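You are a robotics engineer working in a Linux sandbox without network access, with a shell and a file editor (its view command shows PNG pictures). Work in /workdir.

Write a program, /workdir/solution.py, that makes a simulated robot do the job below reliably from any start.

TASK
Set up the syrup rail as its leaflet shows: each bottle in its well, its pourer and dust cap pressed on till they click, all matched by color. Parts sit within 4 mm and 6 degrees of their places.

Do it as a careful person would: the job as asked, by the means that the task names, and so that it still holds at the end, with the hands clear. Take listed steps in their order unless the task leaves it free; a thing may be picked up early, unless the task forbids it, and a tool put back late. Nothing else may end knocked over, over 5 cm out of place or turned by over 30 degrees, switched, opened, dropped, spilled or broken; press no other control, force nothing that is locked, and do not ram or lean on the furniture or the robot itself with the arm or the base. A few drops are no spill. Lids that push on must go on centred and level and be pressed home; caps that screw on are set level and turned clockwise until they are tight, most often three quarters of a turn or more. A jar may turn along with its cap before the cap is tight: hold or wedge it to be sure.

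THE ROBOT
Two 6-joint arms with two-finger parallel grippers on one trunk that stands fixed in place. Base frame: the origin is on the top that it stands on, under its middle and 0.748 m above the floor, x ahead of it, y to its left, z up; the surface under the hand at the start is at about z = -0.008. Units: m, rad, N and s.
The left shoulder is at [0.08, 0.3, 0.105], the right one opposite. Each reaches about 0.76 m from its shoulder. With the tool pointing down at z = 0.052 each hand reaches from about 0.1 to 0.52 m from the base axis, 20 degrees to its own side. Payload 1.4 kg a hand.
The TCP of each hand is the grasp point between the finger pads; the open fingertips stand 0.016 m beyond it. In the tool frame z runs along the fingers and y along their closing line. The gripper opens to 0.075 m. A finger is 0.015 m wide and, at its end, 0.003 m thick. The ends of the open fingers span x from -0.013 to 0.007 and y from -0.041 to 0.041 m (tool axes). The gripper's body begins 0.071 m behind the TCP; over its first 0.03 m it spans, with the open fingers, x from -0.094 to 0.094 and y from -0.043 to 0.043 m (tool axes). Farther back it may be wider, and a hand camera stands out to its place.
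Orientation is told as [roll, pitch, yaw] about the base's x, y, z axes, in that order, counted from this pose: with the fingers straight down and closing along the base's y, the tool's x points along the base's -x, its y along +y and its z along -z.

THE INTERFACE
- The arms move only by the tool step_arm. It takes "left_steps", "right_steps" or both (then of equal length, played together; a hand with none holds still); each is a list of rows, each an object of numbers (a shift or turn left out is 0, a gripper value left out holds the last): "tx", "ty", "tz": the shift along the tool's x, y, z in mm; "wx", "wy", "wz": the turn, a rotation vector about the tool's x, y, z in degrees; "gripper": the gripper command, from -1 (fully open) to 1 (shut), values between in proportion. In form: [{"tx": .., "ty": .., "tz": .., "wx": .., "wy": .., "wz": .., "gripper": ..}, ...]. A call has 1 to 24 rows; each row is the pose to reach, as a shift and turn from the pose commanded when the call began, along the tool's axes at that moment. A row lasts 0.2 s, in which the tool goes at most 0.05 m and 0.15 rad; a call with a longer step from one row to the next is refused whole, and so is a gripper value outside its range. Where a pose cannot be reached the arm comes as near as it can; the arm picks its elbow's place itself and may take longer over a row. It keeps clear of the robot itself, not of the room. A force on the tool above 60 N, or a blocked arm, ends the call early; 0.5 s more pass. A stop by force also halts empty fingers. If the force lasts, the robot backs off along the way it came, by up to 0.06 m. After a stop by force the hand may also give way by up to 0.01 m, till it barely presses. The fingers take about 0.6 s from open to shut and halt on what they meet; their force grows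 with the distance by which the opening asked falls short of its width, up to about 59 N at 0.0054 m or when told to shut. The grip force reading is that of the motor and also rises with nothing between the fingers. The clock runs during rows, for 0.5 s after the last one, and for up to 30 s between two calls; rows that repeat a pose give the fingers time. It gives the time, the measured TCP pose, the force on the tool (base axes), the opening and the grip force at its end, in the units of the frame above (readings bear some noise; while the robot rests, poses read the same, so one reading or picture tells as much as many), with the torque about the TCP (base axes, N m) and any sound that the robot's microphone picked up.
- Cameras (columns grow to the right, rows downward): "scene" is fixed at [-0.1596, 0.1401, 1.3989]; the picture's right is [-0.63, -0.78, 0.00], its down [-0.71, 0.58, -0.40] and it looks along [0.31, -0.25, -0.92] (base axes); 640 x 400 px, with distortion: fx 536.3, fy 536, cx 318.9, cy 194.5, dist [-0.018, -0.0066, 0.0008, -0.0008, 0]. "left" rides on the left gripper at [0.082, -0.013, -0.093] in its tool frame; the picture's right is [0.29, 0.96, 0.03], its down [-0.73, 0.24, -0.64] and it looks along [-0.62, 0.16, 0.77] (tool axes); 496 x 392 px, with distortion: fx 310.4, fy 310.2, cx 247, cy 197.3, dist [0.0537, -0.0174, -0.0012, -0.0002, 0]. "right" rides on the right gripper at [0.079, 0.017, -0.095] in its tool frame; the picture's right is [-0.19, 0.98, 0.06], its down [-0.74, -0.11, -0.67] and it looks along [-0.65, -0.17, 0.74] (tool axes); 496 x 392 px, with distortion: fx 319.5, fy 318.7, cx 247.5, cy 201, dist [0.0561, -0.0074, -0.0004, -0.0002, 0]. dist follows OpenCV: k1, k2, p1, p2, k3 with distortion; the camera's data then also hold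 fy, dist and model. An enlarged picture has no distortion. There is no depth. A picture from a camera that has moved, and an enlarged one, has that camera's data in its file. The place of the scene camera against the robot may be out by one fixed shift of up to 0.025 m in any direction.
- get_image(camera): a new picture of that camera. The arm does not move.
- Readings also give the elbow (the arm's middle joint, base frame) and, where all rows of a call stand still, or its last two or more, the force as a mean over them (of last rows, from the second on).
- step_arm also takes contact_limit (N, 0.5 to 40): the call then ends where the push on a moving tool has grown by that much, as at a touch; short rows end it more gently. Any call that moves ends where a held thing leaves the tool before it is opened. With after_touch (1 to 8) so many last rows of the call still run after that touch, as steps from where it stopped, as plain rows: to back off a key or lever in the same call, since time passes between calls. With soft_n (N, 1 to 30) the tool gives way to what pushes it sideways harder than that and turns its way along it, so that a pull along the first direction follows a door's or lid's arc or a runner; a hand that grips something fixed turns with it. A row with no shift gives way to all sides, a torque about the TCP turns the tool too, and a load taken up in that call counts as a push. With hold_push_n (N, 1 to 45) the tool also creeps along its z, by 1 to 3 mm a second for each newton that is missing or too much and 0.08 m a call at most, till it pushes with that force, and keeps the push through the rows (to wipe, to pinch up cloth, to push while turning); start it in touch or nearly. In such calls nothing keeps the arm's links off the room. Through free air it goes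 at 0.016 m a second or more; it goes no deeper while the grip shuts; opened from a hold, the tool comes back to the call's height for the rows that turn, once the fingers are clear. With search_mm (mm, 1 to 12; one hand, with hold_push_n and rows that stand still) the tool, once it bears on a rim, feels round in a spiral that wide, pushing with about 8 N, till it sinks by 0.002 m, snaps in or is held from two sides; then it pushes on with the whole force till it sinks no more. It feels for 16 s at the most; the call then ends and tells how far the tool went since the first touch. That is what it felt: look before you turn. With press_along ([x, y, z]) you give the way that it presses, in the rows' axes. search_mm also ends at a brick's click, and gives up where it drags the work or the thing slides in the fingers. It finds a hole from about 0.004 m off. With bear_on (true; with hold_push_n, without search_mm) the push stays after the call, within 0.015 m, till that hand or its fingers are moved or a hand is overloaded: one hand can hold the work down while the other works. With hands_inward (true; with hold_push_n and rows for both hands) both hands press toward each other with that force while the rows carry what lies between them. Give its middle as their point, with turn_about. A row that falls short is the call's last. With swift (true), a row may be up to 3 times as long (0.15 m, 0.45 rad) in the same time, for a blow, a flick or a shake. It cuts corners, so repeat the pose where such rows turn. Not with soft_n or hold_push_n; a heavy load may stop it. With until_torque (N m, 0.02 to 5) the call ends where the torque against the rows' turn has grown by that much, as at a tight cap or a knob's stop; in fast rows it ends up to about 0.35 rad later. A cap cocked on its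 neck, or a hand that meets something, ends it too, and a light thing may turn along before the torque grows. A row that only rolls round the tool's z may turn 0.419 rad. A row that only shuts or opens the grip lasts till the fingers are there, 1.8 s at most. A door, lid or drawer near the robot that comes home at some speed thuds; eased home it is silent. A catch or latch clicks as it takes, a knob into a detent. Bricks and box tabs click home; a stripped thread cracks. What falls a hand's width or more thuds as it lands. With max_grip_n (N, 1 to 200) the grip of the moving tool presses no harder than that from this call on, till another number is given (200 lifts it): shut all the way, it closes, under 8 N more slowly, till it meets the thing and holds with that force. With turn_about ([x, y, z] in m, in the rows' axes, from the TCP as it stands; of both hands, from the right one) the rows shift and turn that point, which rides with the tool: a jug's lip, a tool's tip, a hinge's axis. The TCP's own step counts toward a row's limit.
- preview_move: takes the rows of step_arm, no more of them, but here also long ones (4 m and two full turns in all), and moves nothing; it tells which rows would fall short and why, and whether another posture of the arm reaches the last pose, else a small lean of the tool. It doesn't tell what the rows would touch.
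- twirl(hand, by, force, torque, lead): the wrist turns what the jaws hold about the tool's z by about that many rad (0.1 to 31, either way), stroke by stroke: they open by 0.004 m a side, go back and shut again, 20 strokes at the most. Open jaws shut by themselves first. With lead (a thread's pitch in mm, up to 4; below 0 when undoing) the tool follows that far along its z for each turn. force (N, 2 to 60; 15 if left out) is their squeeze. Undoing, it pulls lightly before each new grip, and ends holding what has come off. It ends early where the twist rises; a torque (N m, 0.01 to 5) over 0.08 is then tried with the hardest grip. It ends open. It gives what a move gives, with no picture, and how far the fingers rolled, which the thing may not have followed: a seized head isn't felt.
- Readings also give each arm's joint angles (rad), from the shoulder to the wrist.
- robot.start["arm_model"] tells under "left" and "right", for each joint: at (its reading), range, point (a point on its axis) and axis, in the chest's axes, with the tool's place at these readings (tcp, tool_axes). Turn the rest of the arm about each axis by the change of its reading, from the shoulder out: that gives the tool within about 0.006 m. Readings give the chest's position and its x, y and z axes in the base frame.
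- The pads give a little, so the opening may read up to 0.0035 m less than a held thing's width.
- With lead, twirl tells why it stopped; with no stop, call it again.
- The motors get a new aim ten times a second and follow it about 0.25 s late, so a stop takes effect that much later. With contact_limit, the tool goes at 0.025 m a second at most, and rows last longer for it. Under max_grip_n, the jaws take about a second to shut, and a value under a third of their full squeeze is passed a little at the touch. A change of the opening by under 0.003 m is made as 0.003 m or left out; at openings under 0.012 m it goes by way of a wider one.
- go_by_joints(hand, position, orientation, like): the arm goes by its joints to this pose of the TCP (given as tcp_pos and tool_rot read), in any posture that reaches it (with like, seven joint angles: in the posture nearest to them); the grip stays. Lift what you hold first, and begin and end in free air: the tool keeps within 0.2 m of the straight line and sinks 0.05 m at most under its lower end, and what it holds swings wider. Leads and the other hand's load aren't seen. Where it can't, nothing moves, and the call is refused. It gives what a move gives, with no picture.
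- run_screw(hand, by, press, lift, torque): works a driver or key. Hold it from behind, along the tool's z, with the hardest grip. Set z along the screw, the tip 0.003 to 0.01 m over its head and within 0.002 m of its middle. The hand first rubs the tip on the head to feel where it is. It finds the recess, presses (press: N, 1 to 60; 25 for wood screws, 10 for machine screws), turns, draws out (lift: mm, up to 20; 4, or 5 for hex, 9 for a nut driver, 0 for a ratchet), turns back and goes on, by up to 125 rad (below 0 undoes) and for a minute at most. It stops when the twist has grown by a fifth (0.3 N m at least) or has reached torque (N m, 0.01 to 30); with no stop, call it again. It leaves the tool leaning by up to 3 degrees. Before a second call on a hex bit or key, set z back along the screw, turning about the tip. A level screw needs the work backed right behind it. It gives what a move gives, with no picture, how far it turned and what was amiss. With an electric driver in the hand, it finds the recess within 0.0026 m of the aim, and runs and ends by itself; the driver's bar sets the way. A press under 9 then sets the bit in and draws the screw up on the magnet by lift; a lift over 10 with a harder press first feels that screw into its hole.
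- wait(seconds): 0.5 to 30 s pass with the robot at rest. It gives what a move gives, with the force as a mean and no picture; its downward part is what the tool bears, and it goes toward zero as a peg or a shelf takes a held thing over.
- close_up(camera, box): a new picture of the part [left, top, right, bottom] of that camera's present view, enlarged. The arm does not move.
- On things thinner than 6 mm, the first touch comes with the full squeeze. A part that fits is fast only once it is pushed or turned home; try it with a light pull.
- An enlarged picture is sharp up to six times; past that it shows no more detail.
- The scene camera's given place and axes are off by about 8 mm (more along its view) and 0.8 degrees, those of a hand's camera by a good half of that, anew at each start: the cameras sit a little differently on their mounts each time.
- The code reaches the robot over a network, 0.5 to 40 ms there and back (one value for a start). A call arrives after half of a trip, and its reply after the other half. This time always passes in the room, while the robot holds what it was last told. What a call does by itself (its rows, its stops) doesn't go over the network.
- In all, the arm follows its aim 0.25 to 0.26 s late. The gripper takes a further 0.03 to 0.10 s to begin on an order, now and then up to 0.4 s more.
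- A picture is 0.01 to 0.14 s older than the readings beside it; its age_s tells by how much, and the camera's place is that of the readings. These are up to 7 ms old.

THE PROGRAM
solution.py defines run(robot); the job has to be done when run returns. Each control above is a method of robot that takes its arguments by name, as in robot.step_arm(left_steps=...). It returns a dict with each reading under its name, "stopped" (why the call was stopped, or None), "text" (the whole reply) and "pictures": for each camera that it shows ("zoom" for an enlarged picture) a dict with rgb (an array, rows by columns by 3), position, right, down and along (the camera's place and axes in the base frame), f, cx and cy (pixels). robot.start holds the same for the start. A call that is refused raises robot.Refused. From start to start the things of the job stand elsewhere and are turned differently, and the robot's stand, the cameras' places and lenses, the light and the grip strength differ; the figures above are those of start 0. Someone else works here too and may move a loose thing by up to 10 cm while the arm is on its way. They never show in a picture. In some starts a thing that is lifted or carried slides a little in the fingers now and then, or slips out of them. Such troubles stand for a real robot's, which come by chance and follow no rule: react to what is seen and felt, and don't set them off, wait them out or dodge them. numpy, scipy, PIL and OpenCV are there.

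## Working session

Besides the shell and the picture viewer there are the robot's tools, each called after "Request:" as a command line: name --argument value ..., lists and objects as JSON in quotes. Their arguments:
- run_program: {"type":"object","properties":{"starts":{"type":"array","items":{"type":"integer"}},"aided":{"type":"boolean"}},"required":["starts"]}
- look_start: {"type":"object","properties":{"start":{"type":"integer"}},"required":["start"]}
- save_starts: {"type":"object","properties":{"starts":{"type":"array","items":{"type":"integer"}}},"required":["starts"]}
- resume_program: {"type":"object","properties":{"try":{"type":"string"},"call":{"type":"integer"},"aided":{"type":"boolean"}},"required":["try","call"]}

Start 0 reads:
time_s: 0.0
left_tcp_pos: [0.3974, 0.294, 0.1182]
left_tool_rot: [-0.011, 0.003, 0.002]
left_force: [-0.5, -0.1, -1.3]
left_ft_torque: [-0.03, 0.01, 0.01]
left_width: 0.0749
left_finger_force: 0.1
left_joint angles: [0.01, 0.433, 0.0, 1.325, 1.388, 1.56, 0.012]
left_elbow: [0.1911, 0.299, 0.345]
right_tcp_pos: [0.3869, -0.2207, 0.1249]
right_tool_rot: [0.01, 0.014, 0.007]
right_force: [0.4, 0.1, 0.5]
right_ft_torque: [-0.01, -0.05, 0.01]
right_width: 0.0749
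right_finger_force: 0.1
right_joint angles: [0.206, 0.433, 0.0, 1.299, 1.421, 1.559, 0.199]
right_elbow: [0.1881, -0.2731, 0.345]
chest position: [-0.0, 0.0, 0.1051]
chest axes: [[1.0, 0.0, 0.0], [0.0, 1.0, 0.0], [0.0, 0.0, 1.0]]
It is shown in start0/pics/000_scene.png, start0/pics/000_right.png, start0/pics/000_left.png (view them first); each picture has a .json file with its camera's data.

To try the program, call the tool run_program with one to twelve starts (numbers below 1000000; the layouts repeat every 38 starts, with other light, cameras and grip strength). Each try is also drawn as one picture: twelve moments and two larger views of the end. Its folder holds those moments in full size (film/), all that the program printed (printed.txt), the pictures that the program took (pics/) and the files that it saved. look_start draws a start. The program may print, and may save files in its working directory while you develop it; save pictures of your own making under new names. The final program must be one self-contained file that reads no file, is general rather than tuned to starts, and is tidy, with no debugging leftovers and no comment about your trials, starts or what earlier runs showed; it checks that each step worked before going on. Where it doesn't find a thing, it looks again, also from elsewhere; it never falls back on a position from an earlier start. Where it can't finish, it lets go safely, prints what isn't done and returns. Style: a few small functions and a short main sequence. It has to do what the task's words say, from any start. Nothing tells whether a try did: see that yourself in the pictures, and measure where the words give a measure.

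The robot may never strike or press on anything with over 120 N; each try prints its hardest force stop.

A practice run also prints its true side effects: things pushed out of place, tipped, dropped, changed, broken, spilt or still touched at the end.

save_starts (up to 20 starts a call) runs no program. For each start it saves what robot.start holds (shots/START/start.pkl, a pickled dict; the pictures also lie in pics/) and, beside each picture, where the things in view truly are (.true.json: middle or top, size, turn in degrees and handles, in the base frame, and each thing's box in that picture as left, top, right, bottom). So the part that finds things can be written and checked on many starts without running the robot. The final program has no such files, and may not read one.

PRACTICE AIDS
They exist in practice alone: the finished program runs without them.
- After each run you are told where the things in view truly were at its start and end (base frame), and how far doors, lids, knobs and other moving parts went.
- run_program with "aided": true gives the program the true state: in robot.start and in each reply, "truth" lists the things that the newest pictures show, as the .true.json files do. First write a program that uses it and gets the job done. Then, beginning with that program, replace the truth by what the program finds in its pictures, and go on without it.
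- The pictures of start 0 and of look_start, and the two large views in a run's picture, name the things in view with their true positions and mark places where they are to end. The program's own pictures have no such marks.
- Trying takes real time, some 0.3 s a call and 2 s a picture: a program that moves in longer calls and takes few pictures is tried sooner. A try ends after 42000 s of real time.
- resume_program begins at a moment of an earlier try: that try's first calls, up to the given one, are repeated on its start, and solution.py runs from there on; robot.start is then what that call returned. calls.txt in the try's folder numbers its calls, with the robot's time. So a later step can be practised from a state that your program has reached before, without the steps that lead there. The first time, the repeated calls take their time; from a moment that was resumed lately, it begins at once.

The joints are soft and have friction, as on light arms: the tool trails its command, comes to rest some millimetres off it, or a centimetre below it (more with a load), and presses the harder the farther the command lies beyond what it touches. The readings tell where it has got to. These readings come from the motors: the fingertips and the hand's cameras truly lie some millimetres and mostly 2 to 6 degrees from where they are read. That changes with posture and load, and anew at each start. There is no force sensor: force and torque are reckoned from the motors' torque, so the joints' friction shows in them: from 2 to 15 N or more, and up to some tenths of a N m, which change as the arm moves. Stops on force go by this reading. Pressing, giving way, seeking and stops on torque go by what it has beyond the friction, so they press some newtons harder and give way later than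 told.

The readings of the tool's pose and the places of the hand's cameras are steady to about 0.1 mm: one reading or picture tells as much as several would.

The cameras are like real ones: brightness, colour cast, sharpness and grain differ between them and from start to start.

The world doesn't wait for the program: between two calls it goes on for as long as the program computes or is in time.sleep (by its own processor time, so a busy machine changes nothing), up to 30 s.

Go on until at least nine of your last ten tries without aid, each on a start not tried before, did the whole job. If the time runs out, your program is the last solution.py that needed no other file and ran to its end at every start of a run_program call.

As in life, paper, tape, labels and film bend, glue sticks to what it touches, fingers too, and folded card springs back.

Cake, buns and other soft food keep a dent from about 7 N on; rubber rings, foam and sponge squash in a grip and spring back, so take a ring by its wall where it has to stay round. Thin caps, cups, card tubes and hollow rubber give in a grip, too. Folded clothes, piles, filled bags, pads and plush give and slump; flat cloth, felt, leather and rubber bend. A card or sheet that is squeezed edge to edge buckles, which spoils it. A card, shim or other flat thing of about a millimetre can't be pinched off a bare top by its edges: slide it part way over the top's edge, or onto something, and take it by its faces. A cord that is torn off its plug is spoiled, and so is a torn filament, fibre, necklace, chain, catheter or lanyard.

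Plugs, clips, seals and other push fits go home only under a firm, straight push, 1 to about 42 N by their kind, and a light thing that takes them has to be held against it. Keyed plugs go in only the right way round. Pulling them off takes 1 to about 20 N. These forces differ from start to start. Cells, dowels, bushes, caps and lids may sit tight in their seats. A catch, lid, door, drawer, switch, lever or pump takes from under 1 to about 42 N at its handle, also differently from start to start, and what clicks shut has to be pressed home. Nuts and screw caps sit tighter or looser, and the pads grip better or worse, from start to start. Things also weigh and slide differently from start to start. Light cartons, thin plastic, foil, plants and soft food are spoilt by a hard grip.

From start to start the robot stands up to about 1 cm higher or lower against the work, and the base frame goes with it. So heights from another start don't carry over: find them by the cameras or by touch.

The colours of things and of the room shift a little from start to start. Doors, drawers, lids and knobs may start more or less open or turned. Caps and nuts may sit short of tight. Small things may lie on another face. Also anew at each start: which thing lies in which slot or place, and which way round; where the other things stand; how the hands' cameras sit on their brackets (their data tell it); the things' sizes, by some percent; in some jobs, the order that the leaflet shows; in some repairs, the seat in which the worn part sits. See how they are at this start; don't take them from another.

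```bash
cd /workdir; ls -laR . | head -50; cat start0/pics/*.json; nproc; free -g; python3 -c "import cv2, scipy, numpy; print(cv2.__version__, scipy.__version__, numpy.__version__)"; pip list 2>/dev/null
```

```text
.:
total 16
drwxr-xr-x  4 agent agent 4096 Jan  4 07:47 .
drwxr-xr-x 22 root  root  4096 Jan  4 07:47 ..
drwxr-xr-x  2 agent agent 4096 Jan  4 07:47 pics
drwxr-xr-x  3 agent agent 4096 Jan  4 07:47 start0

./pics:
total 8
drwxr-xr-x 2 agent agent 4096 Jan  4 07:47 .
drwxr-xr-x 4 agent agent 4096 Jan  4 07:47 ..

./start0:
total 12
drwxr-xr-x 3 agent agent 4096 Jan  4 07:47 .
drwxr-xr-x 4 agent agent 4096 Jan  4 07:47 ..
drwxr-xr-x 2 agent agent 4096 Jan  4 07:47 pics

./start0/pics:
total 880
drwxr-xr-x 2 agent agent   4096 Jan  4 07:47 .
drwxr-xr-x 3 agent agent   4096 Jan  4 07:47 ..
-rw-r--r-- 1 agent agent    276 Jan  1  1970 000_left.json
-rw-r--r-- 1 agent agent 257522 Jan  1  1970 000_left.png
-rw-r--r-- 1 agent agent    279 Jan  1  1970 000_right.json
-rw-r--r-- 1 agent agent 208144 Jan  1  1970 000_right.png
-rw-r--r-- 1 agent agent    278 Jan  1  1970 000_scene.json
-rw-r--r-- 1 agent agent 411071 Jan  1  1970 000_scene.png
{"position": [0.316, 0.282, 0.2113], "right": [-0.2882, 0.9568, -0.0404], "down": [0.7307, 0.247, 0.6364], "along": [0.6189, 0.1538, -0.7703], "f": 310.4, "cx": 247.0, "cy": 197.3, "fy": 310.2, "dist": [0.0537, -0.0174, -0.0012, -0.0002, 0], "model": "radial", "age_s": 0.026}{"position": [0.3105, -0.2058, 0.2203], "right": [0.187, 0.9811, -0.0503], "down": [0.7483, -0.1092, 0.6543], "along": [0.6364, -0.1599, -0.7546], "f": 319.5, "cx": 247.5, "cy": 201.0, "fy": 318.7, "dist": [0.0561, -0.0074, -0.0004, -0.0002, 0], "model": "radial", "age_s": 0.03}{"position": [-0.1596, 0.1401, 1.3989], "right": [-0.6285, -0.7778, 0.0], "down":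 [-0.7128, 0.576, -0.4001], "along": [0.3112, -0.2515, -0.9165], "f": 536.3, "cx": 318.9, "cy": 194.5, "fy": 536.0, "dist": [-0.018, -0.0066, 0.0008, -0.0008, 0], "model": "radial", "age_s": 0.053}2
               total        used        free      shared  buff/cache   available
Mem:               3           0           3           0           0           3
Swap:              0           0           0
4.12.0 1.16.1 2.3.5
```

View /workdir/start0/pics/000_scene.png

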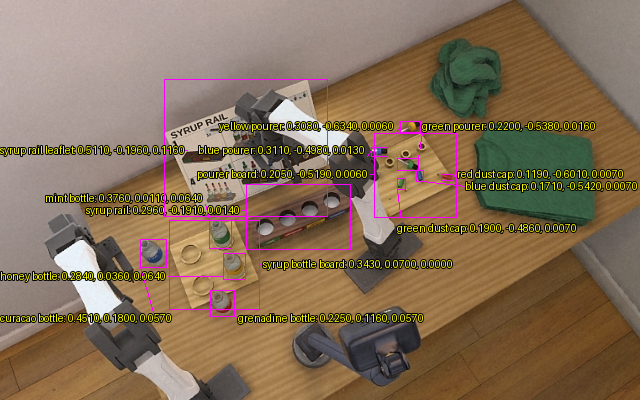

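View /workdir/start0/pics/000_right.png

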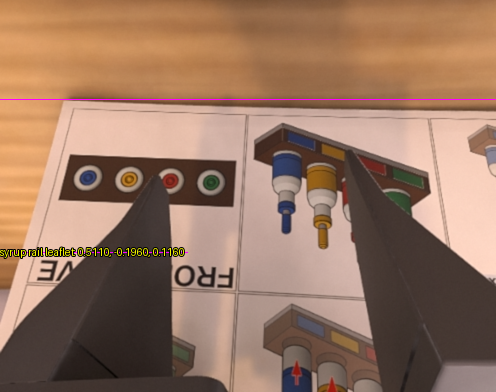

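View /workdir/start0/pics/000_left.png

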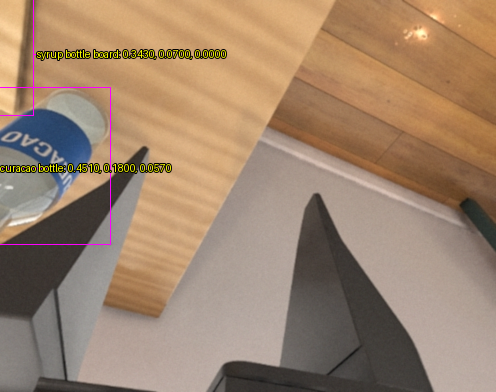

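Request:
save_starts --starts '[0,1,2,3,4,5,6,7,8,9,10,11,12,13,14,15,16,17,18,19]'

```text
shots/0: start.pkl, pics/000_scene.true.json, pics/000_right.true.json, pics/000_left.true.json
shots/1: start.pkl, pics/000_scene.true.json, pics/000_right.true.json, pics/000_left.true.json
shots/2: start.pkl, pics/000_scene.true.json, pics/000_right.true.json, pics/000_left.true.json
shots/3: start.pkl, pics/000_scene.true.json, pics/000_right.true.json, pics/000_left.true.json
shots/4: start.pkl, pics/000_scene.true.json, pics/000_right.true.json, pics/000_left.true.json
shots/5: start.pkl, pics/000_scene.true.json, pics/000_right.true.json, pics/000_left.true.json
shots/6: start.pkl, pics/000_scene.true.json, pics/000_right.true.json, pics/000_left.true.json
shots/7: start.pkl, pics/000_scene.true.json, pics/000_right.true.json, pics/000_left.true.json
shots/8: start.pkl, pics/000_scene.true.json, pics/000_right.true.json, pics/000_left.true.json
shots/9: start.pkl, pics/000_scene.true.json, pics/000_right.true.json, pics/000_left.true.json
shots/10: start.pkl, pics/000_scene.true.json, pics/000_right.true.json, pics/000_left.true.json
shots/11: start.pkl, pics/000_scene.true.json, pics/000_right.true.json, pics/000_left.true.json
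shots/12: start.pkl, pics/000_scene.true.json, pics/000_right.true.json, pics/000_left.true.json
shots/13: start.pkl, pics/000_scene.true.json, pics/000_right.true.json, pics/000_left.true.json
shots/14: start.pkl, pics/000_scene.true.json, pics/000_right.true.json, pics/000_left.true.json
shots/15: start.pkl, pics/000_scene.true.json, pics/000_right.true.json, pics/000_left.true.json
shots/16: start.pkl, pics/000_scene.true.json, pics/000_right.true.json, pics/000_left.true.json
shots/17: start.pkl, pics/000_scene.true.json, pics/000_right.true.json, pics/000_left.true.json
start 18: the simulator could not run this start; take another
shots/19: start.pkl, pics/000_scene.true.json, pics/000_right.true.json, pics/000_left.true.json
```

Request:
look_start --start 1

```text
time_s: 0.0
left_tcp_pos: [0.3971, 0.2934, 0.1177]
left_tool_rot: [-0.014, 0.005, 0.004]
left_force: [0.0, -0.3, 0.1]
left_ft_torque: [0.01, 0.0, 0.0]
left_width: 0.0749
left_finger_force: 0.0
left_joint angles: [0.01, 0.433, 0.0, 1.326, 1.388, 1.557, 0.016]
left_elbow: [0.191, 0.2992, 0.3451]
right_tcp_pos: [0.0855, -0.6385, 0.1236]
right_tool_rot: [-0.002, 0.002, -0.012]
right_force: [-0.2, -0.6, 0.2]
right_ft_torque: [0.0, 0.03, 0.01]
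right_width: 0.0749
right_finger_force: 0.0
right_joint angles: [-1.368, 0.281, 0.0, 1.51, 1.349, 1.573, -1.356]
right_elbow: [0.0789, -0.391, 0.3589]
chest position: [-0.0, 0.0, 0.105]
chest axes: [[1.0, 0.0, 0.0], [0.0, 1.0, 0.0], [0.0, 0.0, 1.0]]
pictures: runs/002_start1/pics/000_scene.png, runs/002_start1/pics/000_right.png, runs/002_start1/pics/000_left.png
```

```bash
cd /workdir; cat shots/0/pics/000_scene.true.json; echo; python3 -c "
import pickle
d=pickle.load(open('shots/0/start.pkl','rb'))
for k,v in d.items():
    if k!='pictures': print(k, v)
for k,v in d['pictures'].items():
    print(k, {a:(b if a!='rgb' else b.shape) for a,b in v.items()})
"; ls shots/0/pics
```

```text
{"time_s": 0.0, "things": [{"name": "syrup rail", "centre": [0.296, -0.191, 0.014], "size": [0.276, 0.08, 0.043], "yaw": -106.0, "tilt": 0, "foot_top_z": [-0.008, 0.035], "box": [246, 184, 350, 249]}, {"name": "mint bottle", "centre": [0.376, 0.011, 0.064], "size": [0.046, 0.046, 0.128], "yaw": 25.0, "tilt": 0, "foot_top_z": [0.0, 0.128], "box": [209, 220, 231, 248]}, {"name": "grenadine bottle", "centre": [0.225, 0.116, 0.057], "size": [0.046, 0.046, 0.128], "yaw": 3.0, "tilt": 0, "foot_top_z": [-0.008, 0.121], "box": [210, 290, 234, 316]}, {"name": "honey bottle", "centre": [0.284, 0.036, 0.064], "size": [0.046, 0.046, 0.128], "yaw": 117.0, "tilt": 0, "foot_top_z": [0.0, 0.128], "box": [223, 253, 245, 279]}, {"name": "curacao bottle", "centre": [0.451, 0.18, 0.057], "size": [0.046, 0.046, 0.128], "yaw": 37.0, "tilt": 0, "foot_top_z": [-0.008, 0.121], "box": [140, 239, 166, 267]}, {"name": "green pourer", "centre": [0.22, -0.538, 0.016], "size": [0.027, 0.027, 0.064], "yaw": 145.0, "tilt": 74, "foot_top_z": [-0.011, 0.043], "box": [397, 158, 418, 170]}, {"name": "green dust cap", "centre":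 [0.19, -0.486, 0.007], "size": [0.014, 0.014, 0.03], "yaw": -152.0, "tilt": 90, "foot_top_z": [-0.001, 0.015], "box": [397, 178, 405, 189]}, {"name": "red dust cap", "centre": [0.119, -0.601, 0.007], "size": [0.014, 0.014, 0.03], "yaw": -57.0, "tilt": 90, "foot_top_z": [-0.001, 0.015], "box": [441, 174, 453, 180]}, {"name": "yellow pourer", "centre": [0.308, -0.634, 0.006], "size": [0.027, 0.027, 0.064], "yaw": -102.0, "tilt": 90, "foot_top_z": [-0.008, 0.019], "box": [400, 121, 420, 132]}, {"name": "blue pourer", "centre": [0.311, -0.498, 0.013], "size": [0.027, 0.027, 0.064], "yaw": 138.0, "tilt": 90, "foot_top_z": [-0.003, 0.029], "box": [371, 147, 387, 156]}, {"name": "blue dust cap", "centre": [0.171, -0.542, 0.007], "size": [0.014, 0.014, 0.03], "yaw": 59.0, "tilt": 90, "foot_top_z": [-0.001, 0.015], "box": [416, 170, 423, 181]}, {"name": "syrup rail leaflet", "centre": [0.511, -0.196, 0.116], "size": [0.392, 0.18, 0.248], "yaw": -105.0, "tilt": 0, "foot_top_z": [-0.008, 0.24], "box": [164, 79, 327, 216]}, {"name": "syrup bottle board", "centre": [0.343, 0.07, 0.0], "size": [0.19, 0.19, 0.015], "yaw": -105.0, "tilt": 0, "foot_top_z": [-0.008, 0.008], "box": [169, 220, 259, 309]}, {"name": "pourer board", "centre": [0.205, -0.519, 0.006], "size": [0.228, 0.19, 0.027], "yaw": -102.0, "tilt": 0, "foot_top_z": [-0.008, 0.019], "box": [374, 133, 456, 217]}]}
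stopped None
text time_s: 0.0
left_tcp_pos: [0.3974, 0.294, 0.1182]
left_tool_rot: [-0.011, 0.003, 0.002]
left_force: [-0.5, -0.1, -1.3]
left_ft_torque: [-0.03, 0.01, 0.01]
left_width: 0.0749
left_finger_force: 0.1
left_joint angles: [0.01, 0.433, 0.0, 1.325, 1.388, 1.56, 0.012]
left_elbow: [0.1911, 0.299, 0.345]
right_tcp_pos: [0.3869, -0.2207, 0.1249]
right_tool_rot: [0.01, 0.014, 0.007]
right_force: [0.4, 0.1, 0.5]
right_ft_torque: [-0.01, -0.05, 0.01]
right_width: 0.0749
right_finger_force: 0.1
right_joint angles: [0.206, 0.433, 0.0, 1.299, 1.421, 1.559, 0.199]
right_elbow: [0.1881, -0.2731, 0.345]
chest position: [-0.0, 0.0, 0.1051]
chest axes: [[1.0, 0.0, 0.0], [0.0, 1.0, 0.0], [0.0, 0.0, 1.0]]
time_s 0.0
left_tcp_pos [0.3974, 0.294, 0.1182]
left_tool_rot [-0.011, 0.003, 0.002]
left_force [-0.5, -0.1, -1.3]
left_ft_torque [-0.03, 0.01, 0.01]
left_width 0.0749
left_finger_force 0.1
left_joint angles [0.01, 0.433, 0.0, 1.325, 1.388, 1.56, 0.012]
left_elbow [0.1911, 0.299, 0.345]
right_tcp_pos [0.3869, -0.2207, 0.1249]
right_tool_rot [0.01, 0.014, 0.007]
right_force [0.4, 0.1, 0.5]
right_ft_torque [-0.01, -0.05, 0.01]
right_width 0.0749
right_finger_force 0.1
right_joint angles [0.206, 0.433, 0.0, 1.299, 1.421, 1.559, 0.199]
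right_elbow [0.1881, -0.2731, 0.345]
chest position [-0.0, 0.0, 0.1051]
chest axes [[1.0, 0.0, 0.0], [0.0, 1.0, 0.0], [0.0, 0.0, 1.0]]
arm_model {'left': {'at': [0.01065, 0.43197, 0.0, 1.3254, 1.38806, 1.55998, 0.01257], 'range': [[-2.58309, 3.01942], [-1.53589, 2.05949], [0.0, 0.0], [0.03491, 3.05433], [-1.53589, 1.53589], [0.03491, 3.10669], [-2.05949, 2.05949]], 'point': [[0.06, 0.3, -0.0409], [0.08, 0.2998, 0.0], [0.08, 0.2998, 0.0], [0.1905, 0.2986, 0.2398], [0.4424, 0.2959, 0.2533], [0.4816, 0.2955, 0.1791], [0.4419, 0.2955, 0.144]], 'axis': [[0.0, 0.0, -1.0], [0.0107, 0.9999, 0.0], [0.0, 0.0, 0.0], [0.0107, 0.9999, 0.0], [0.0107, 0.9999, 0.0], [0.9999, -0.0107, -0.0039], [0.0041, 0.0109, 0.9999]], 'slides': [False, False, False, False, False, False, False], 'tcp': [0.3974, 0.294, 0.0132], 'tool_axes': [[-1.0, -0.0018, 0.0041], [-0.0019, 0.9999, -0.0108], [-0.0041, -0.0109, -0.9999]]}, 'right': {'at': [0.20577, 0.43371, 0.0, 1.29783, 1.4214, 1.55823, 0.19932], 'range': [[-2.58309, 3.01942], [-1.53589, 2.05949], [0.0, 0.0], [0.03491, 3.05433], [-1.53589, 1.53589], [0.03491, 3.10669], [-2.05949, 2.05949]], 'point': [[0.06, -0.3, -0.0409], [0.0796, -0.2959, 0.0], [0.0796, -0.2959, 0.0], [0.1882, -0.2732, 0.2396], [0.4343, -0.2218, 0.2596], [0.4722, -0.214, 0.1852], [0.433, -0.2217, 0.1503]], 'axis': [[0.0, 0.0, 1.0], [-0.2043, 0.9789, 0.0], [0.0, 0.0, 0.0], [-0.2043, 0.9789, 0.0], [-0.2043, 0.9789, 0.0], [-0.9788, -0.2043, 0.0113], [-0.0137, 0.01, -0.9999]], 'slides': [False, False, False, False, False, False, False], 'tcp': [0.3872, -0.2207, 0.0199], 'tool_axes': [[-0.9999, -0.0065, 0.0136], [-0.0064, 0.9999, 0.0101], [-0.0137, 0.01, -0.9999]]}}
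scene {'position': array([-0.1596,  0.1401,  1.3989]), 'right': array([-0.6285, -0.7778,  0.    ]), 'down': array([-0.7128,  0.576 , -0.4001]), 'along': array([ 0.3112, -0.2515, -0.9165]), 'f': 536.3, 'cx': 318.9, 'cy': 194.5, 'fy': 536.0, 'dist': array([-0.018 , -0.0066,  0.0008, -0.0008,  0.    ]), 'model': 'radial', 'age_s': 0.053, 'rgb': (400, 640, 3)}
right {'position': array([ 0.3105, -0.2058,  0.2203]), 'right': array([ 0.187 ,  0.9811, -0.0503]), 'down': array([ 0.7483, -0.1092,  0.6543]), 'along': array([ 0.6364, -0.1599, -0.7546]), 'f': 319.5, 'cx': 247.5, 'cy': 201.0, 'fy': 318.7, 'dist': array([ 0.0561, -0.0074, -0.0004, -0.0002,  0.    ]), 'model': 'radial', 'age_s': 0.03, 'rgb': (392, 496, 3)}
left {'position': array([0.316 , 0.282 , 0.2113]), 'right': array([-0.2882,  0.9568, -0.0404]), 'down': array([0.7307, 0.247 , 0.6364]), 'along': array([ 0.6189,  0.1538, -0.7703]), 'f': 310.4, 'cx': 247.0, 'cy': 197.3, 'fy': 310.2, 'dist': array([ 0.0537, -0.0174, -0.0012, -0.0002,  0.    ]), 'model': 'radial', 'age_s': 0.026, 'rgb': (392, 496, 3)}
000_left.json
000_left.png
000_left.true.json
000_right.json
000_right.png
000_right.true.json
000_scene.json
000_scene.png
000_scene.true.json
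```

Request:
save_starts --starts '[20,21,22,23,24,25,26,27,28,29,30,31,32,33,34,35,36,37]'

```text
shots/20: start.pkl, pics/000_scene.true.json, pics/000_right.true.json, pics/000_left.true.json
shots/21: start.pkl, pics/000_scene.true.json, pics/000_right.true.json, pics/000_left.true.json
shots/22: start.pkl, pics/000_scene.true.json, pics/000_right.true.json, pics/000_left.true.json
shots/23: start.pkl, pics/000_scene.true.json, pics/000_right.true.json, pics/000_left.true.json
shots/24: start.pkl, pics/000_scene.true.json, pics/000_right.true.json, pics/000_left.true.json
shots/25: start.pkl, pics/000_scene.true.json, pics/000_right.true.json, pics/000_left.true.json
start 26: the simulator could not run this start; take another
shots/27: start.pkl, pics/000_scene.true.json, pics/000_right.true.json, pics/000_left.true.json
shots/28: start.pkl, pics/000_scene.true.json, pics/000_right.true.json, pics/000_left.true.json
shots/29: start.pkl, pics/000_scene.true.json, pics/000_right.true.json, pics/000_left.true.json
shots/30: start.pkl, pics/000_scene.true.json, pics/000_right.true.json, pics/000_left.true.json
shots/31: start.pkl, pics/000_scene.true.json, pics/000_right.true.json, pics/000_left.true.json
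start 32: the simulator could not run this start; take another
shots/33: start.pkl, pics/000_scene.true.json, pics/000_right.true.json, pics/000_left.true.json
shots/34: start.pkl, pics/000_scene.true.json, pics/000_right.true.json, pics/000_left.true.json
shots/35: start.pkl, pics/000_scene.true.json, pics/000_right.true.json, pics/000_left.true.json
shots/36: start.pkl, pics/000_scene.true.json, pics/000_right.true.json, pics/000_left.true.json
shots/37: start.pkl, pics/000_scene.true.json, pics/000_right.true.json, pics/000_left.true.json
```

```bash
cd /workdir; mkdir -p tmp; cat > tmp/mont.py <<'E'
import sys,cv2,numpy as np
def mont(files,out,cols=3,scale=1.0,labels=None):
    ims=[cv2.imread(f) if isinstance(f,str) else f for f in files]
    h=max(i.shape[0] for i in ims);w=max(i.shape[1] for i in ims)
    rows=(len(ims)+cols-1)//cols
    M=np.zeros((rows*h,cols*w,3),np.uint8)
    for k,i in enumerate(ims):
        i=i.copy()
        l=labels[k] if labels else (files[k][-28:] if isinstance(files[k],str) else str(k))
        cv2.putText(i,l,(3,14),0,0.45,(0,0,0),3);cv2.putText(i,l,(3,14),0,0.45,(255,255,255),1)
        M[k//cols*h:k//cols*h+i.shape[0],k%cols*w:k%cols*w+i.shape[1]]=i
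    if scale!=1: M=cv2.resize(M,None,fx=scale,fy=scale,interpolation=cv2.INTER_AREA if scale<1 else cv2.INTER_CUBIC)
    cv2.imwrite(out,M)
if __name__=='__main__':
    mont(sys.argv[4:],sys.argv[1],int(sys.argv[2]),float(sys.argv[3]))
E
python3 tmp/mont.py tmp/a.png 3 1 shots/{0,1,2,3,4,5,6,7,8}/pics/000_scene.png;python3 tmp/mont.py tmp/b.png 3 1 shots/{9,10,11,12,13,14,15,16,17}/pics/000_scene.png
```

```text
(no output)
```

View /workdir/tmp/a.png

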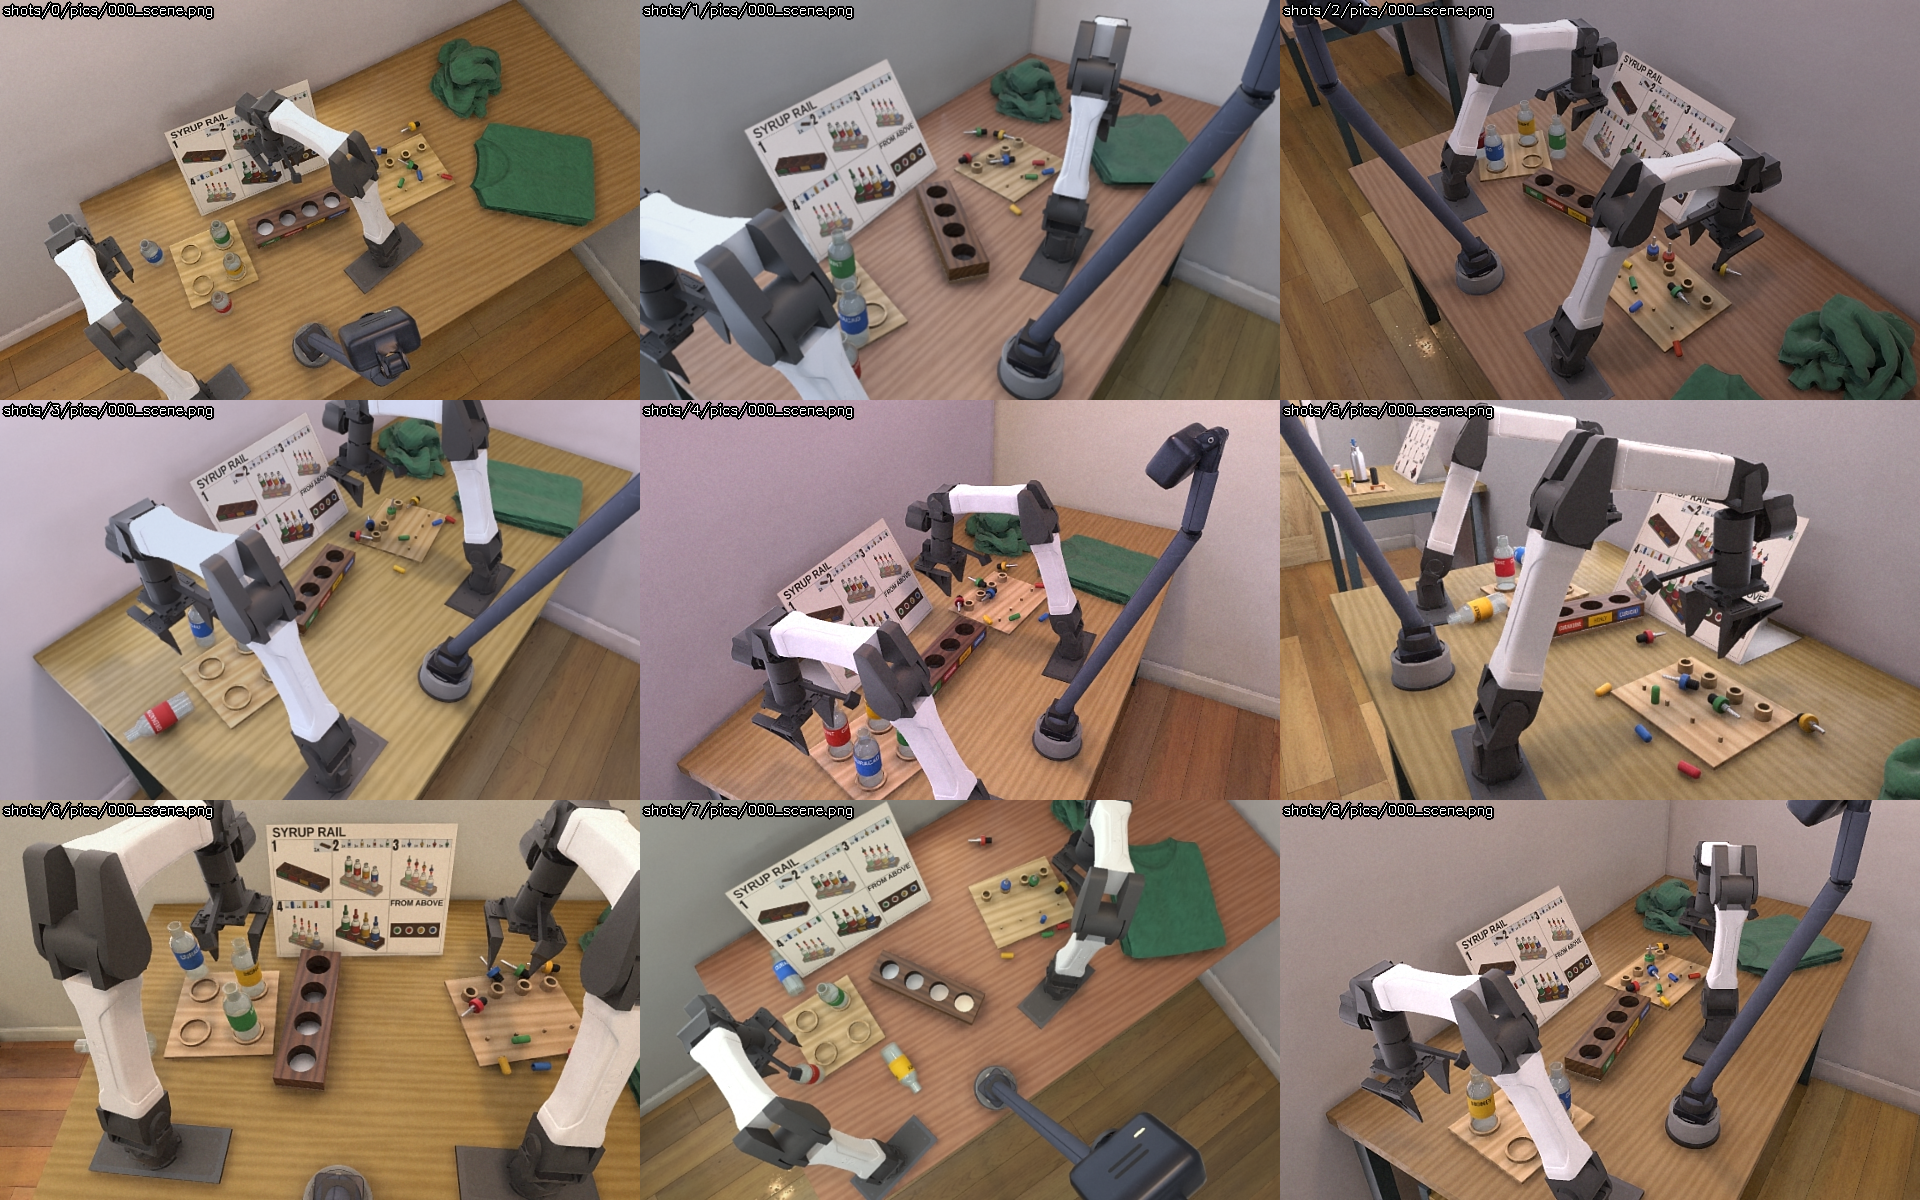

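View /workdir/tmp/b.png

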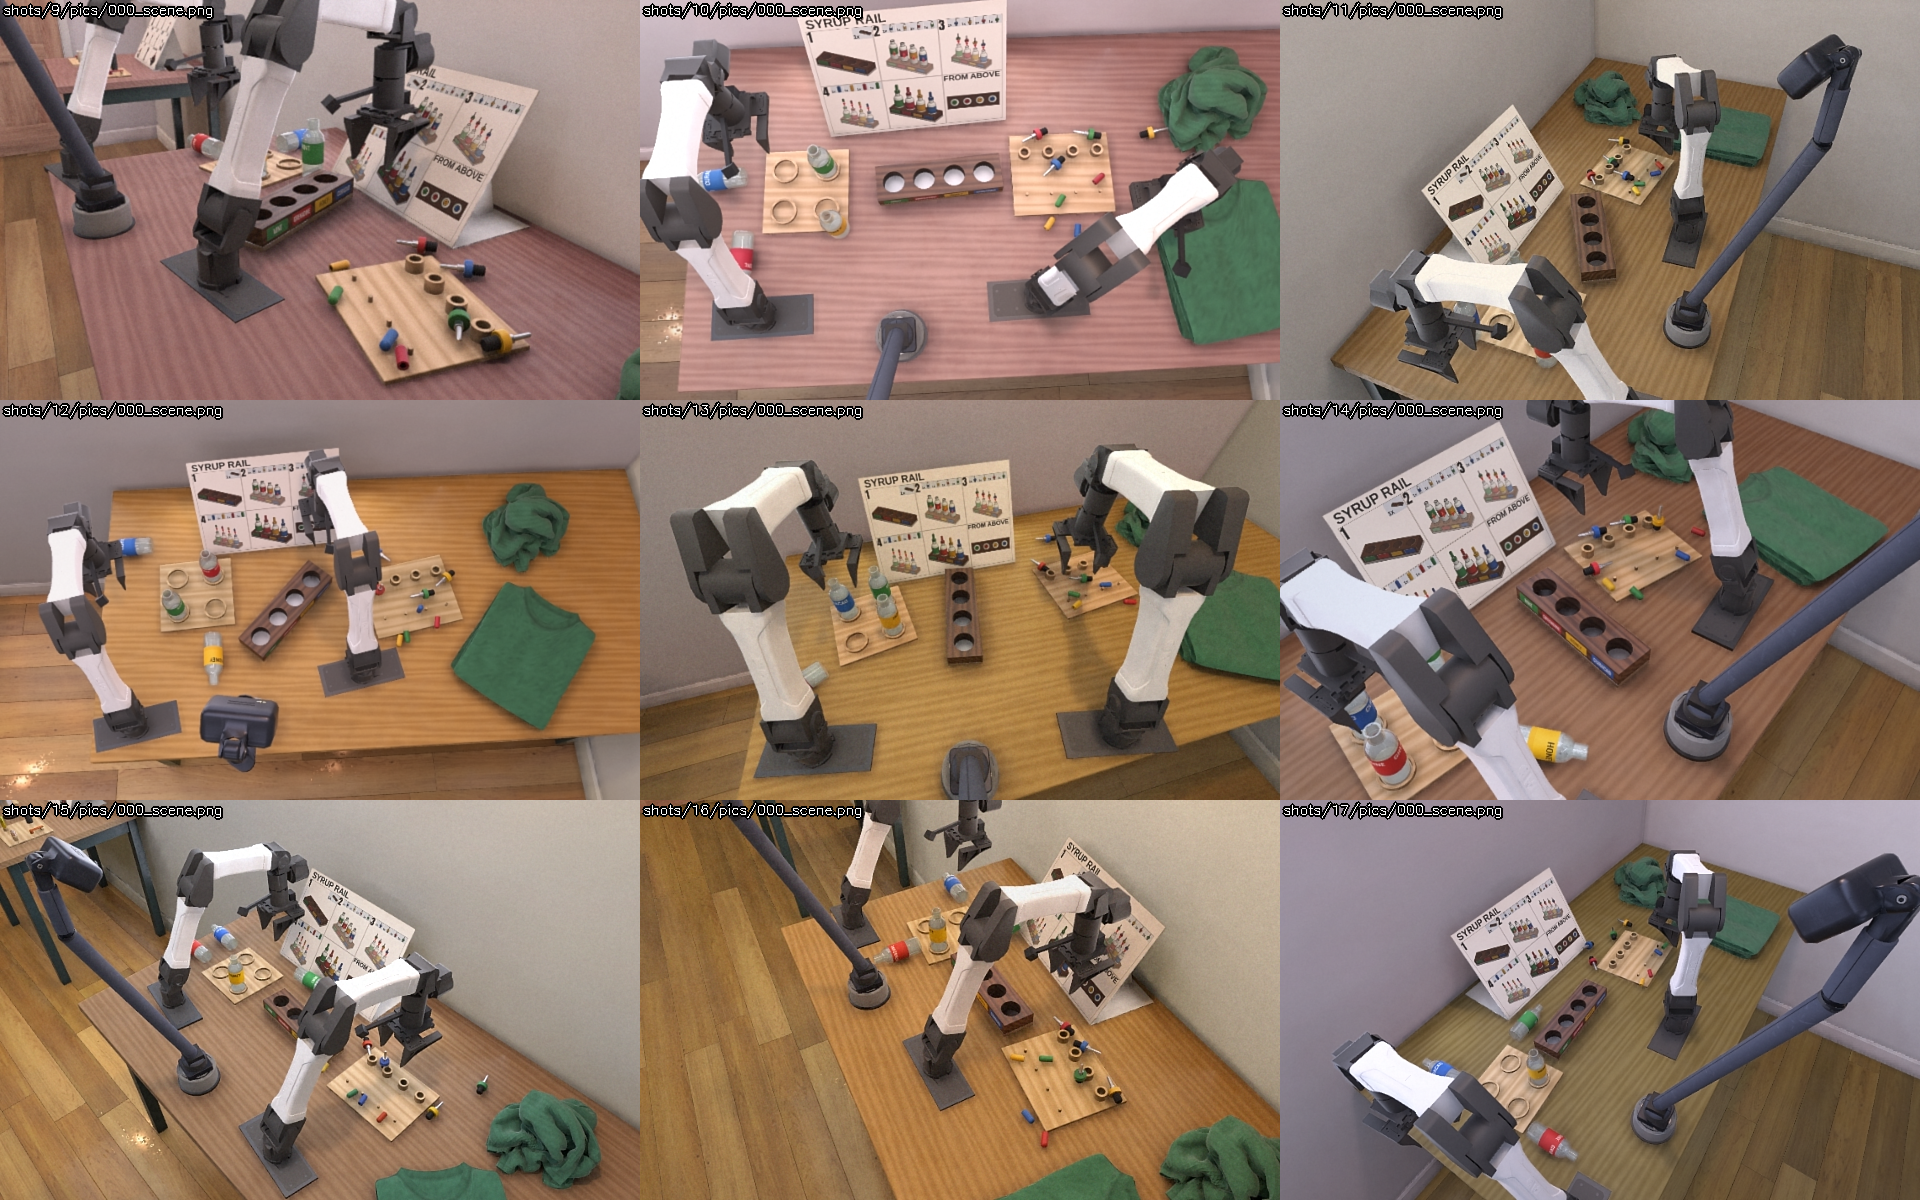

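```bash
cd /workdir; python3 tmp/mont.py tmp/a.png 3 1 shots/{19,20,21,22,23,24,25,27,28}/pics/000_scene.png;python3 tmp/mont.py tmp/b.png 3 1 shots/{29,30,31,33,34,35,36,37}/pics/000_scene.png
cat > tmp/tr.py <<'E'
import json,glob,os,pickle,numpy as np
def truth(s):
    T={}
    for c in ('scene','left','right'):
        for t in json.load(open(f'/workdir/shots/{s}/pics/000_{c}.true.json'))['things']: T[t['name']]=t
    return T
S=sorted(int(x) for x in os.listdir('/workdir/shots') if os.path.exists(f'/workdir/shots/{x}/start.pkl'))
if __name__=='__main__':
    for s in S:
        T=truth(s); d=pickle.load(open(f'shots/{s}/start.pkl','rb'))
        g=lambda n:(f"{T[n]['centre']} {T[n]['yaw']}" if n in T else None)
        print(s,'rail',g('syrup rail'),T.get('syrup rail',{}).get('size'),'leaf',g('syrup rail leaflet'),'cam',d['pictures']['scene']['position'].round(2), d['pictures']['scene']['f'])
E
python3 tmp/tr.py
```

```text
0 rail [0.296, -0.191, 0.014] -106.0 [0.276, 0.08, 0.043] leaf [0.511, -0.196, 0.116] -105.0 cam [-0.16  0.14  1.4 ] 536.3
1 rail [0.286, -0.234, 0.02] -45.0 [0.284, 0.082, 0.044] leaf None cam [-0.11  0.52  0.75] 525.7
2 rail [0.301, 0.08, 0.022] -68.0 [0.29, 0.084, 0.045] leaf [0.565, 0.109, 0.13] -85.0 cam [-0.21 -0.83  0.97] 547.0
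3 rail [0.363, -0.033, 0.019] -79.0 [0.272, 0.079, 0.042] leaf [0.58, -0.137, 0.127] -88.0 cam [-0.15  0.58  0.82] 475.5
4 rail [0.34, -0.112, 0.022] -95.0 [0.306, 0.089, 0.047] leaf [0.583, -0.118, 0.13] -91.0 cam [-0.16  0.8   0.93] 547.0
5 rail [0.324, 0.059, 0.019] 3.0 [0.283, 0.082, 0.044] leaf [0.592, -0.001, 0.126] -80.0 cam [-0.04 -0.89  0.5 ] 530.9
6 rail [0.335, 0.078, 0.017] 178.0 [0.308, 0.089, 0.048] leaf [0.608, -0.006, 0.116] -85.0 cam [-0.07  0.01  0.6 ] 347.9
7 rail [0.302, -0.06, 0.018] 20.0 [0.291, 0.084, 0.045] leaf None cam [0.06 0.03 1.04] 408.0
8 rail [0.279, -0.167, 0.015] -86.0 [0.304, 0.088, 0.047] leaf None cam [-0.24  0.78  0.84] 563.6
9 rail [0.294, -0.199, 0.021] 14.0 [0.297, 0.086, 0.046] leaf [0.553, -0.297, 0.129] -103.0 cam [-0.29 -0.93  0.43] 536.3
10 rail [0.336, -0.1, 0.02] -87.0 [0.278, 0.081, 0.043] leaf None cam [-0.03 -0.12  1.18] 536.3
11 rail [0.299, -0.208, 0.02] -65.0 [0.299, 0.087, 0.046] leaf None cam [-0.04  0.79  1.03] 541.6
12 rail [0.268, -0.145, 0.021] -53.0 [0.293, 0.085, 0.045] leaf [0.558, -0.163, 0.123] -97.0 cam [-0.27 -0.06  1.42] 552.5
13 rail [0.365, -0.002, 0.017] -179.0 [0.281, 0.081, 0.044] leaf [0.617, 0.039, 0.123] -80.0 cam [-0.06 -0.    0.61] 285.7
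14 rail [0.283, -0.073, 0.015] 166.0 [0.287, 0.083, 0.045] leaf [0.582, -0.064, 0.118] -97.0 cam [-0.09  0.48  0.79] 536.3
15 rail [0.315, -0.011, 0.014] -86.0 [0.271, 0.079, 0.042] leaf [0.558, 0.118, 0.124] -82.0 cam [-0.19 -0.87  1.13] 536.3
16 rail [0.28, -0.149, 0.018] -89.0 [0.289, 0.084, 0.045] leaf [0.557, -0.162, 0.128] -94.0 cam [-0.17 -1.    1.01] 536.3
17 rail [0.331, -0.167, 0.019] -91.0 [0.271, 0.079, 0.042] leaf None cam [-0.06  0.4   0.87] 375.5
19 rail [0.319, 0.16, 0.016] -80.0 [0.294, 0.085, 0.046] leaf [0.544, 0.167, 0.118] -75.0 cam [-0.11  0.13  1.12] 521.2
20 rail [0.308, -0.145, 0.014] 99.0 [0.307, 0.089, 0.048] leaf None cam [ 0.03 -0.11  1.08] 426.4
21 rail [0.332, -0.016, 0.017] -151.0 [0.276, 0.08, 0.043] leaf [0.594, -0.03, 0.122] -83.0 cam [-0.41  0.51  1.08] 530.9
22 rail [0.352, -0.057, 0.021] -79.0 [0.293, 0.085, 0.046] leaf None cam [ 0.07 -0.39  1.09] 437.8
23 rail [0.353, 0.103, 0.02] -82.0 [0.313, 0.091, 0.049] leaf [0.611, 0.134, 0.119] -82.0 cam [-0.14  0.2   1.37] 530.9
24 rail [0.425, -0.035, 0.013] -83.0 [0.269, 0.078, 0.042] leaf [0.585, 0.081, 0.121] -80.0 cam [-0.13 -0.89  1.06] 536.3
25 rail [0.333, 0.062, 0.019] -30.0 [0.299, 0.087, 0.046] leaf [0.591, 0.127, 0.125] -85.0 cam [-0.06  0.02  0.62] 344.7
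27 rail [0.309, -0.092, 0.013] 105.0 [0.283, 0.082, 0.044] leaf None cam [0.04 0.12 1.1 ] 463.1
28 rail [0.266, -0.122, 0.018] -14.0 [0.287, 0.083, 0.045] leaf [0.532, 0.035, 0.126] -86.0 cam [-0.25 -1.06  1.43] 558.0
29 rail [0.352, -0.009, 0.018] -85.0 [0.307, 0.089, 0.048] leaf [0.59, 0.005, 0.119] -82.0 cam [-0.05 -0.58  0.84] 489.7
30 rail [0.338, -0.1, 0.016] -92.0 [0.306, 0.089, 0.048] leaf [0.59, -0.149, 0.119] -98.0 cam [-0.26 -0.19  1.35] 547.0
31 rail [0.296, -0.14, 0.018] -124.0 [0.28, 0.081, 0.043] leaf [0.575, -0.083, 0.122] -79.0 cam [-0.23  0.38  0.73] 490.5
33 rail [0.37, -0.034, 0.019] -74.0 [0.28, 0.081, 0.043] leaf [0.568, -0.041, 0.12] -88.0 cam [-0.22  0.43  0.77] 525.7
34 rail [0.321, -0.188, 0.017] -98.0 [0.312, 0.09, 0.048] leaf None cam [-0.   -0.01  1.19] 558.0
35 rail [0.351, -0.213, 0.015] -111.0 [0.309, 0.089, 0.048] leaf None cam [-0.18  0.55  1.17] 530.9
36 rail [0.288, -0.133, 0.016] -95.0 [0.303, 0.088, 0.047] leaf [0.532, -0.119, 0.124] -90.0 cam [ 0.01 -0.22  1.06] 501.7
37 rail [0.298, -0.263, 0.018] -89.0 [0.272, 0.079, 0.042] leaf [0.505, -0.285, 0.128] -109.0 cam [-0.19 -0.18  1.46] 520.5
```

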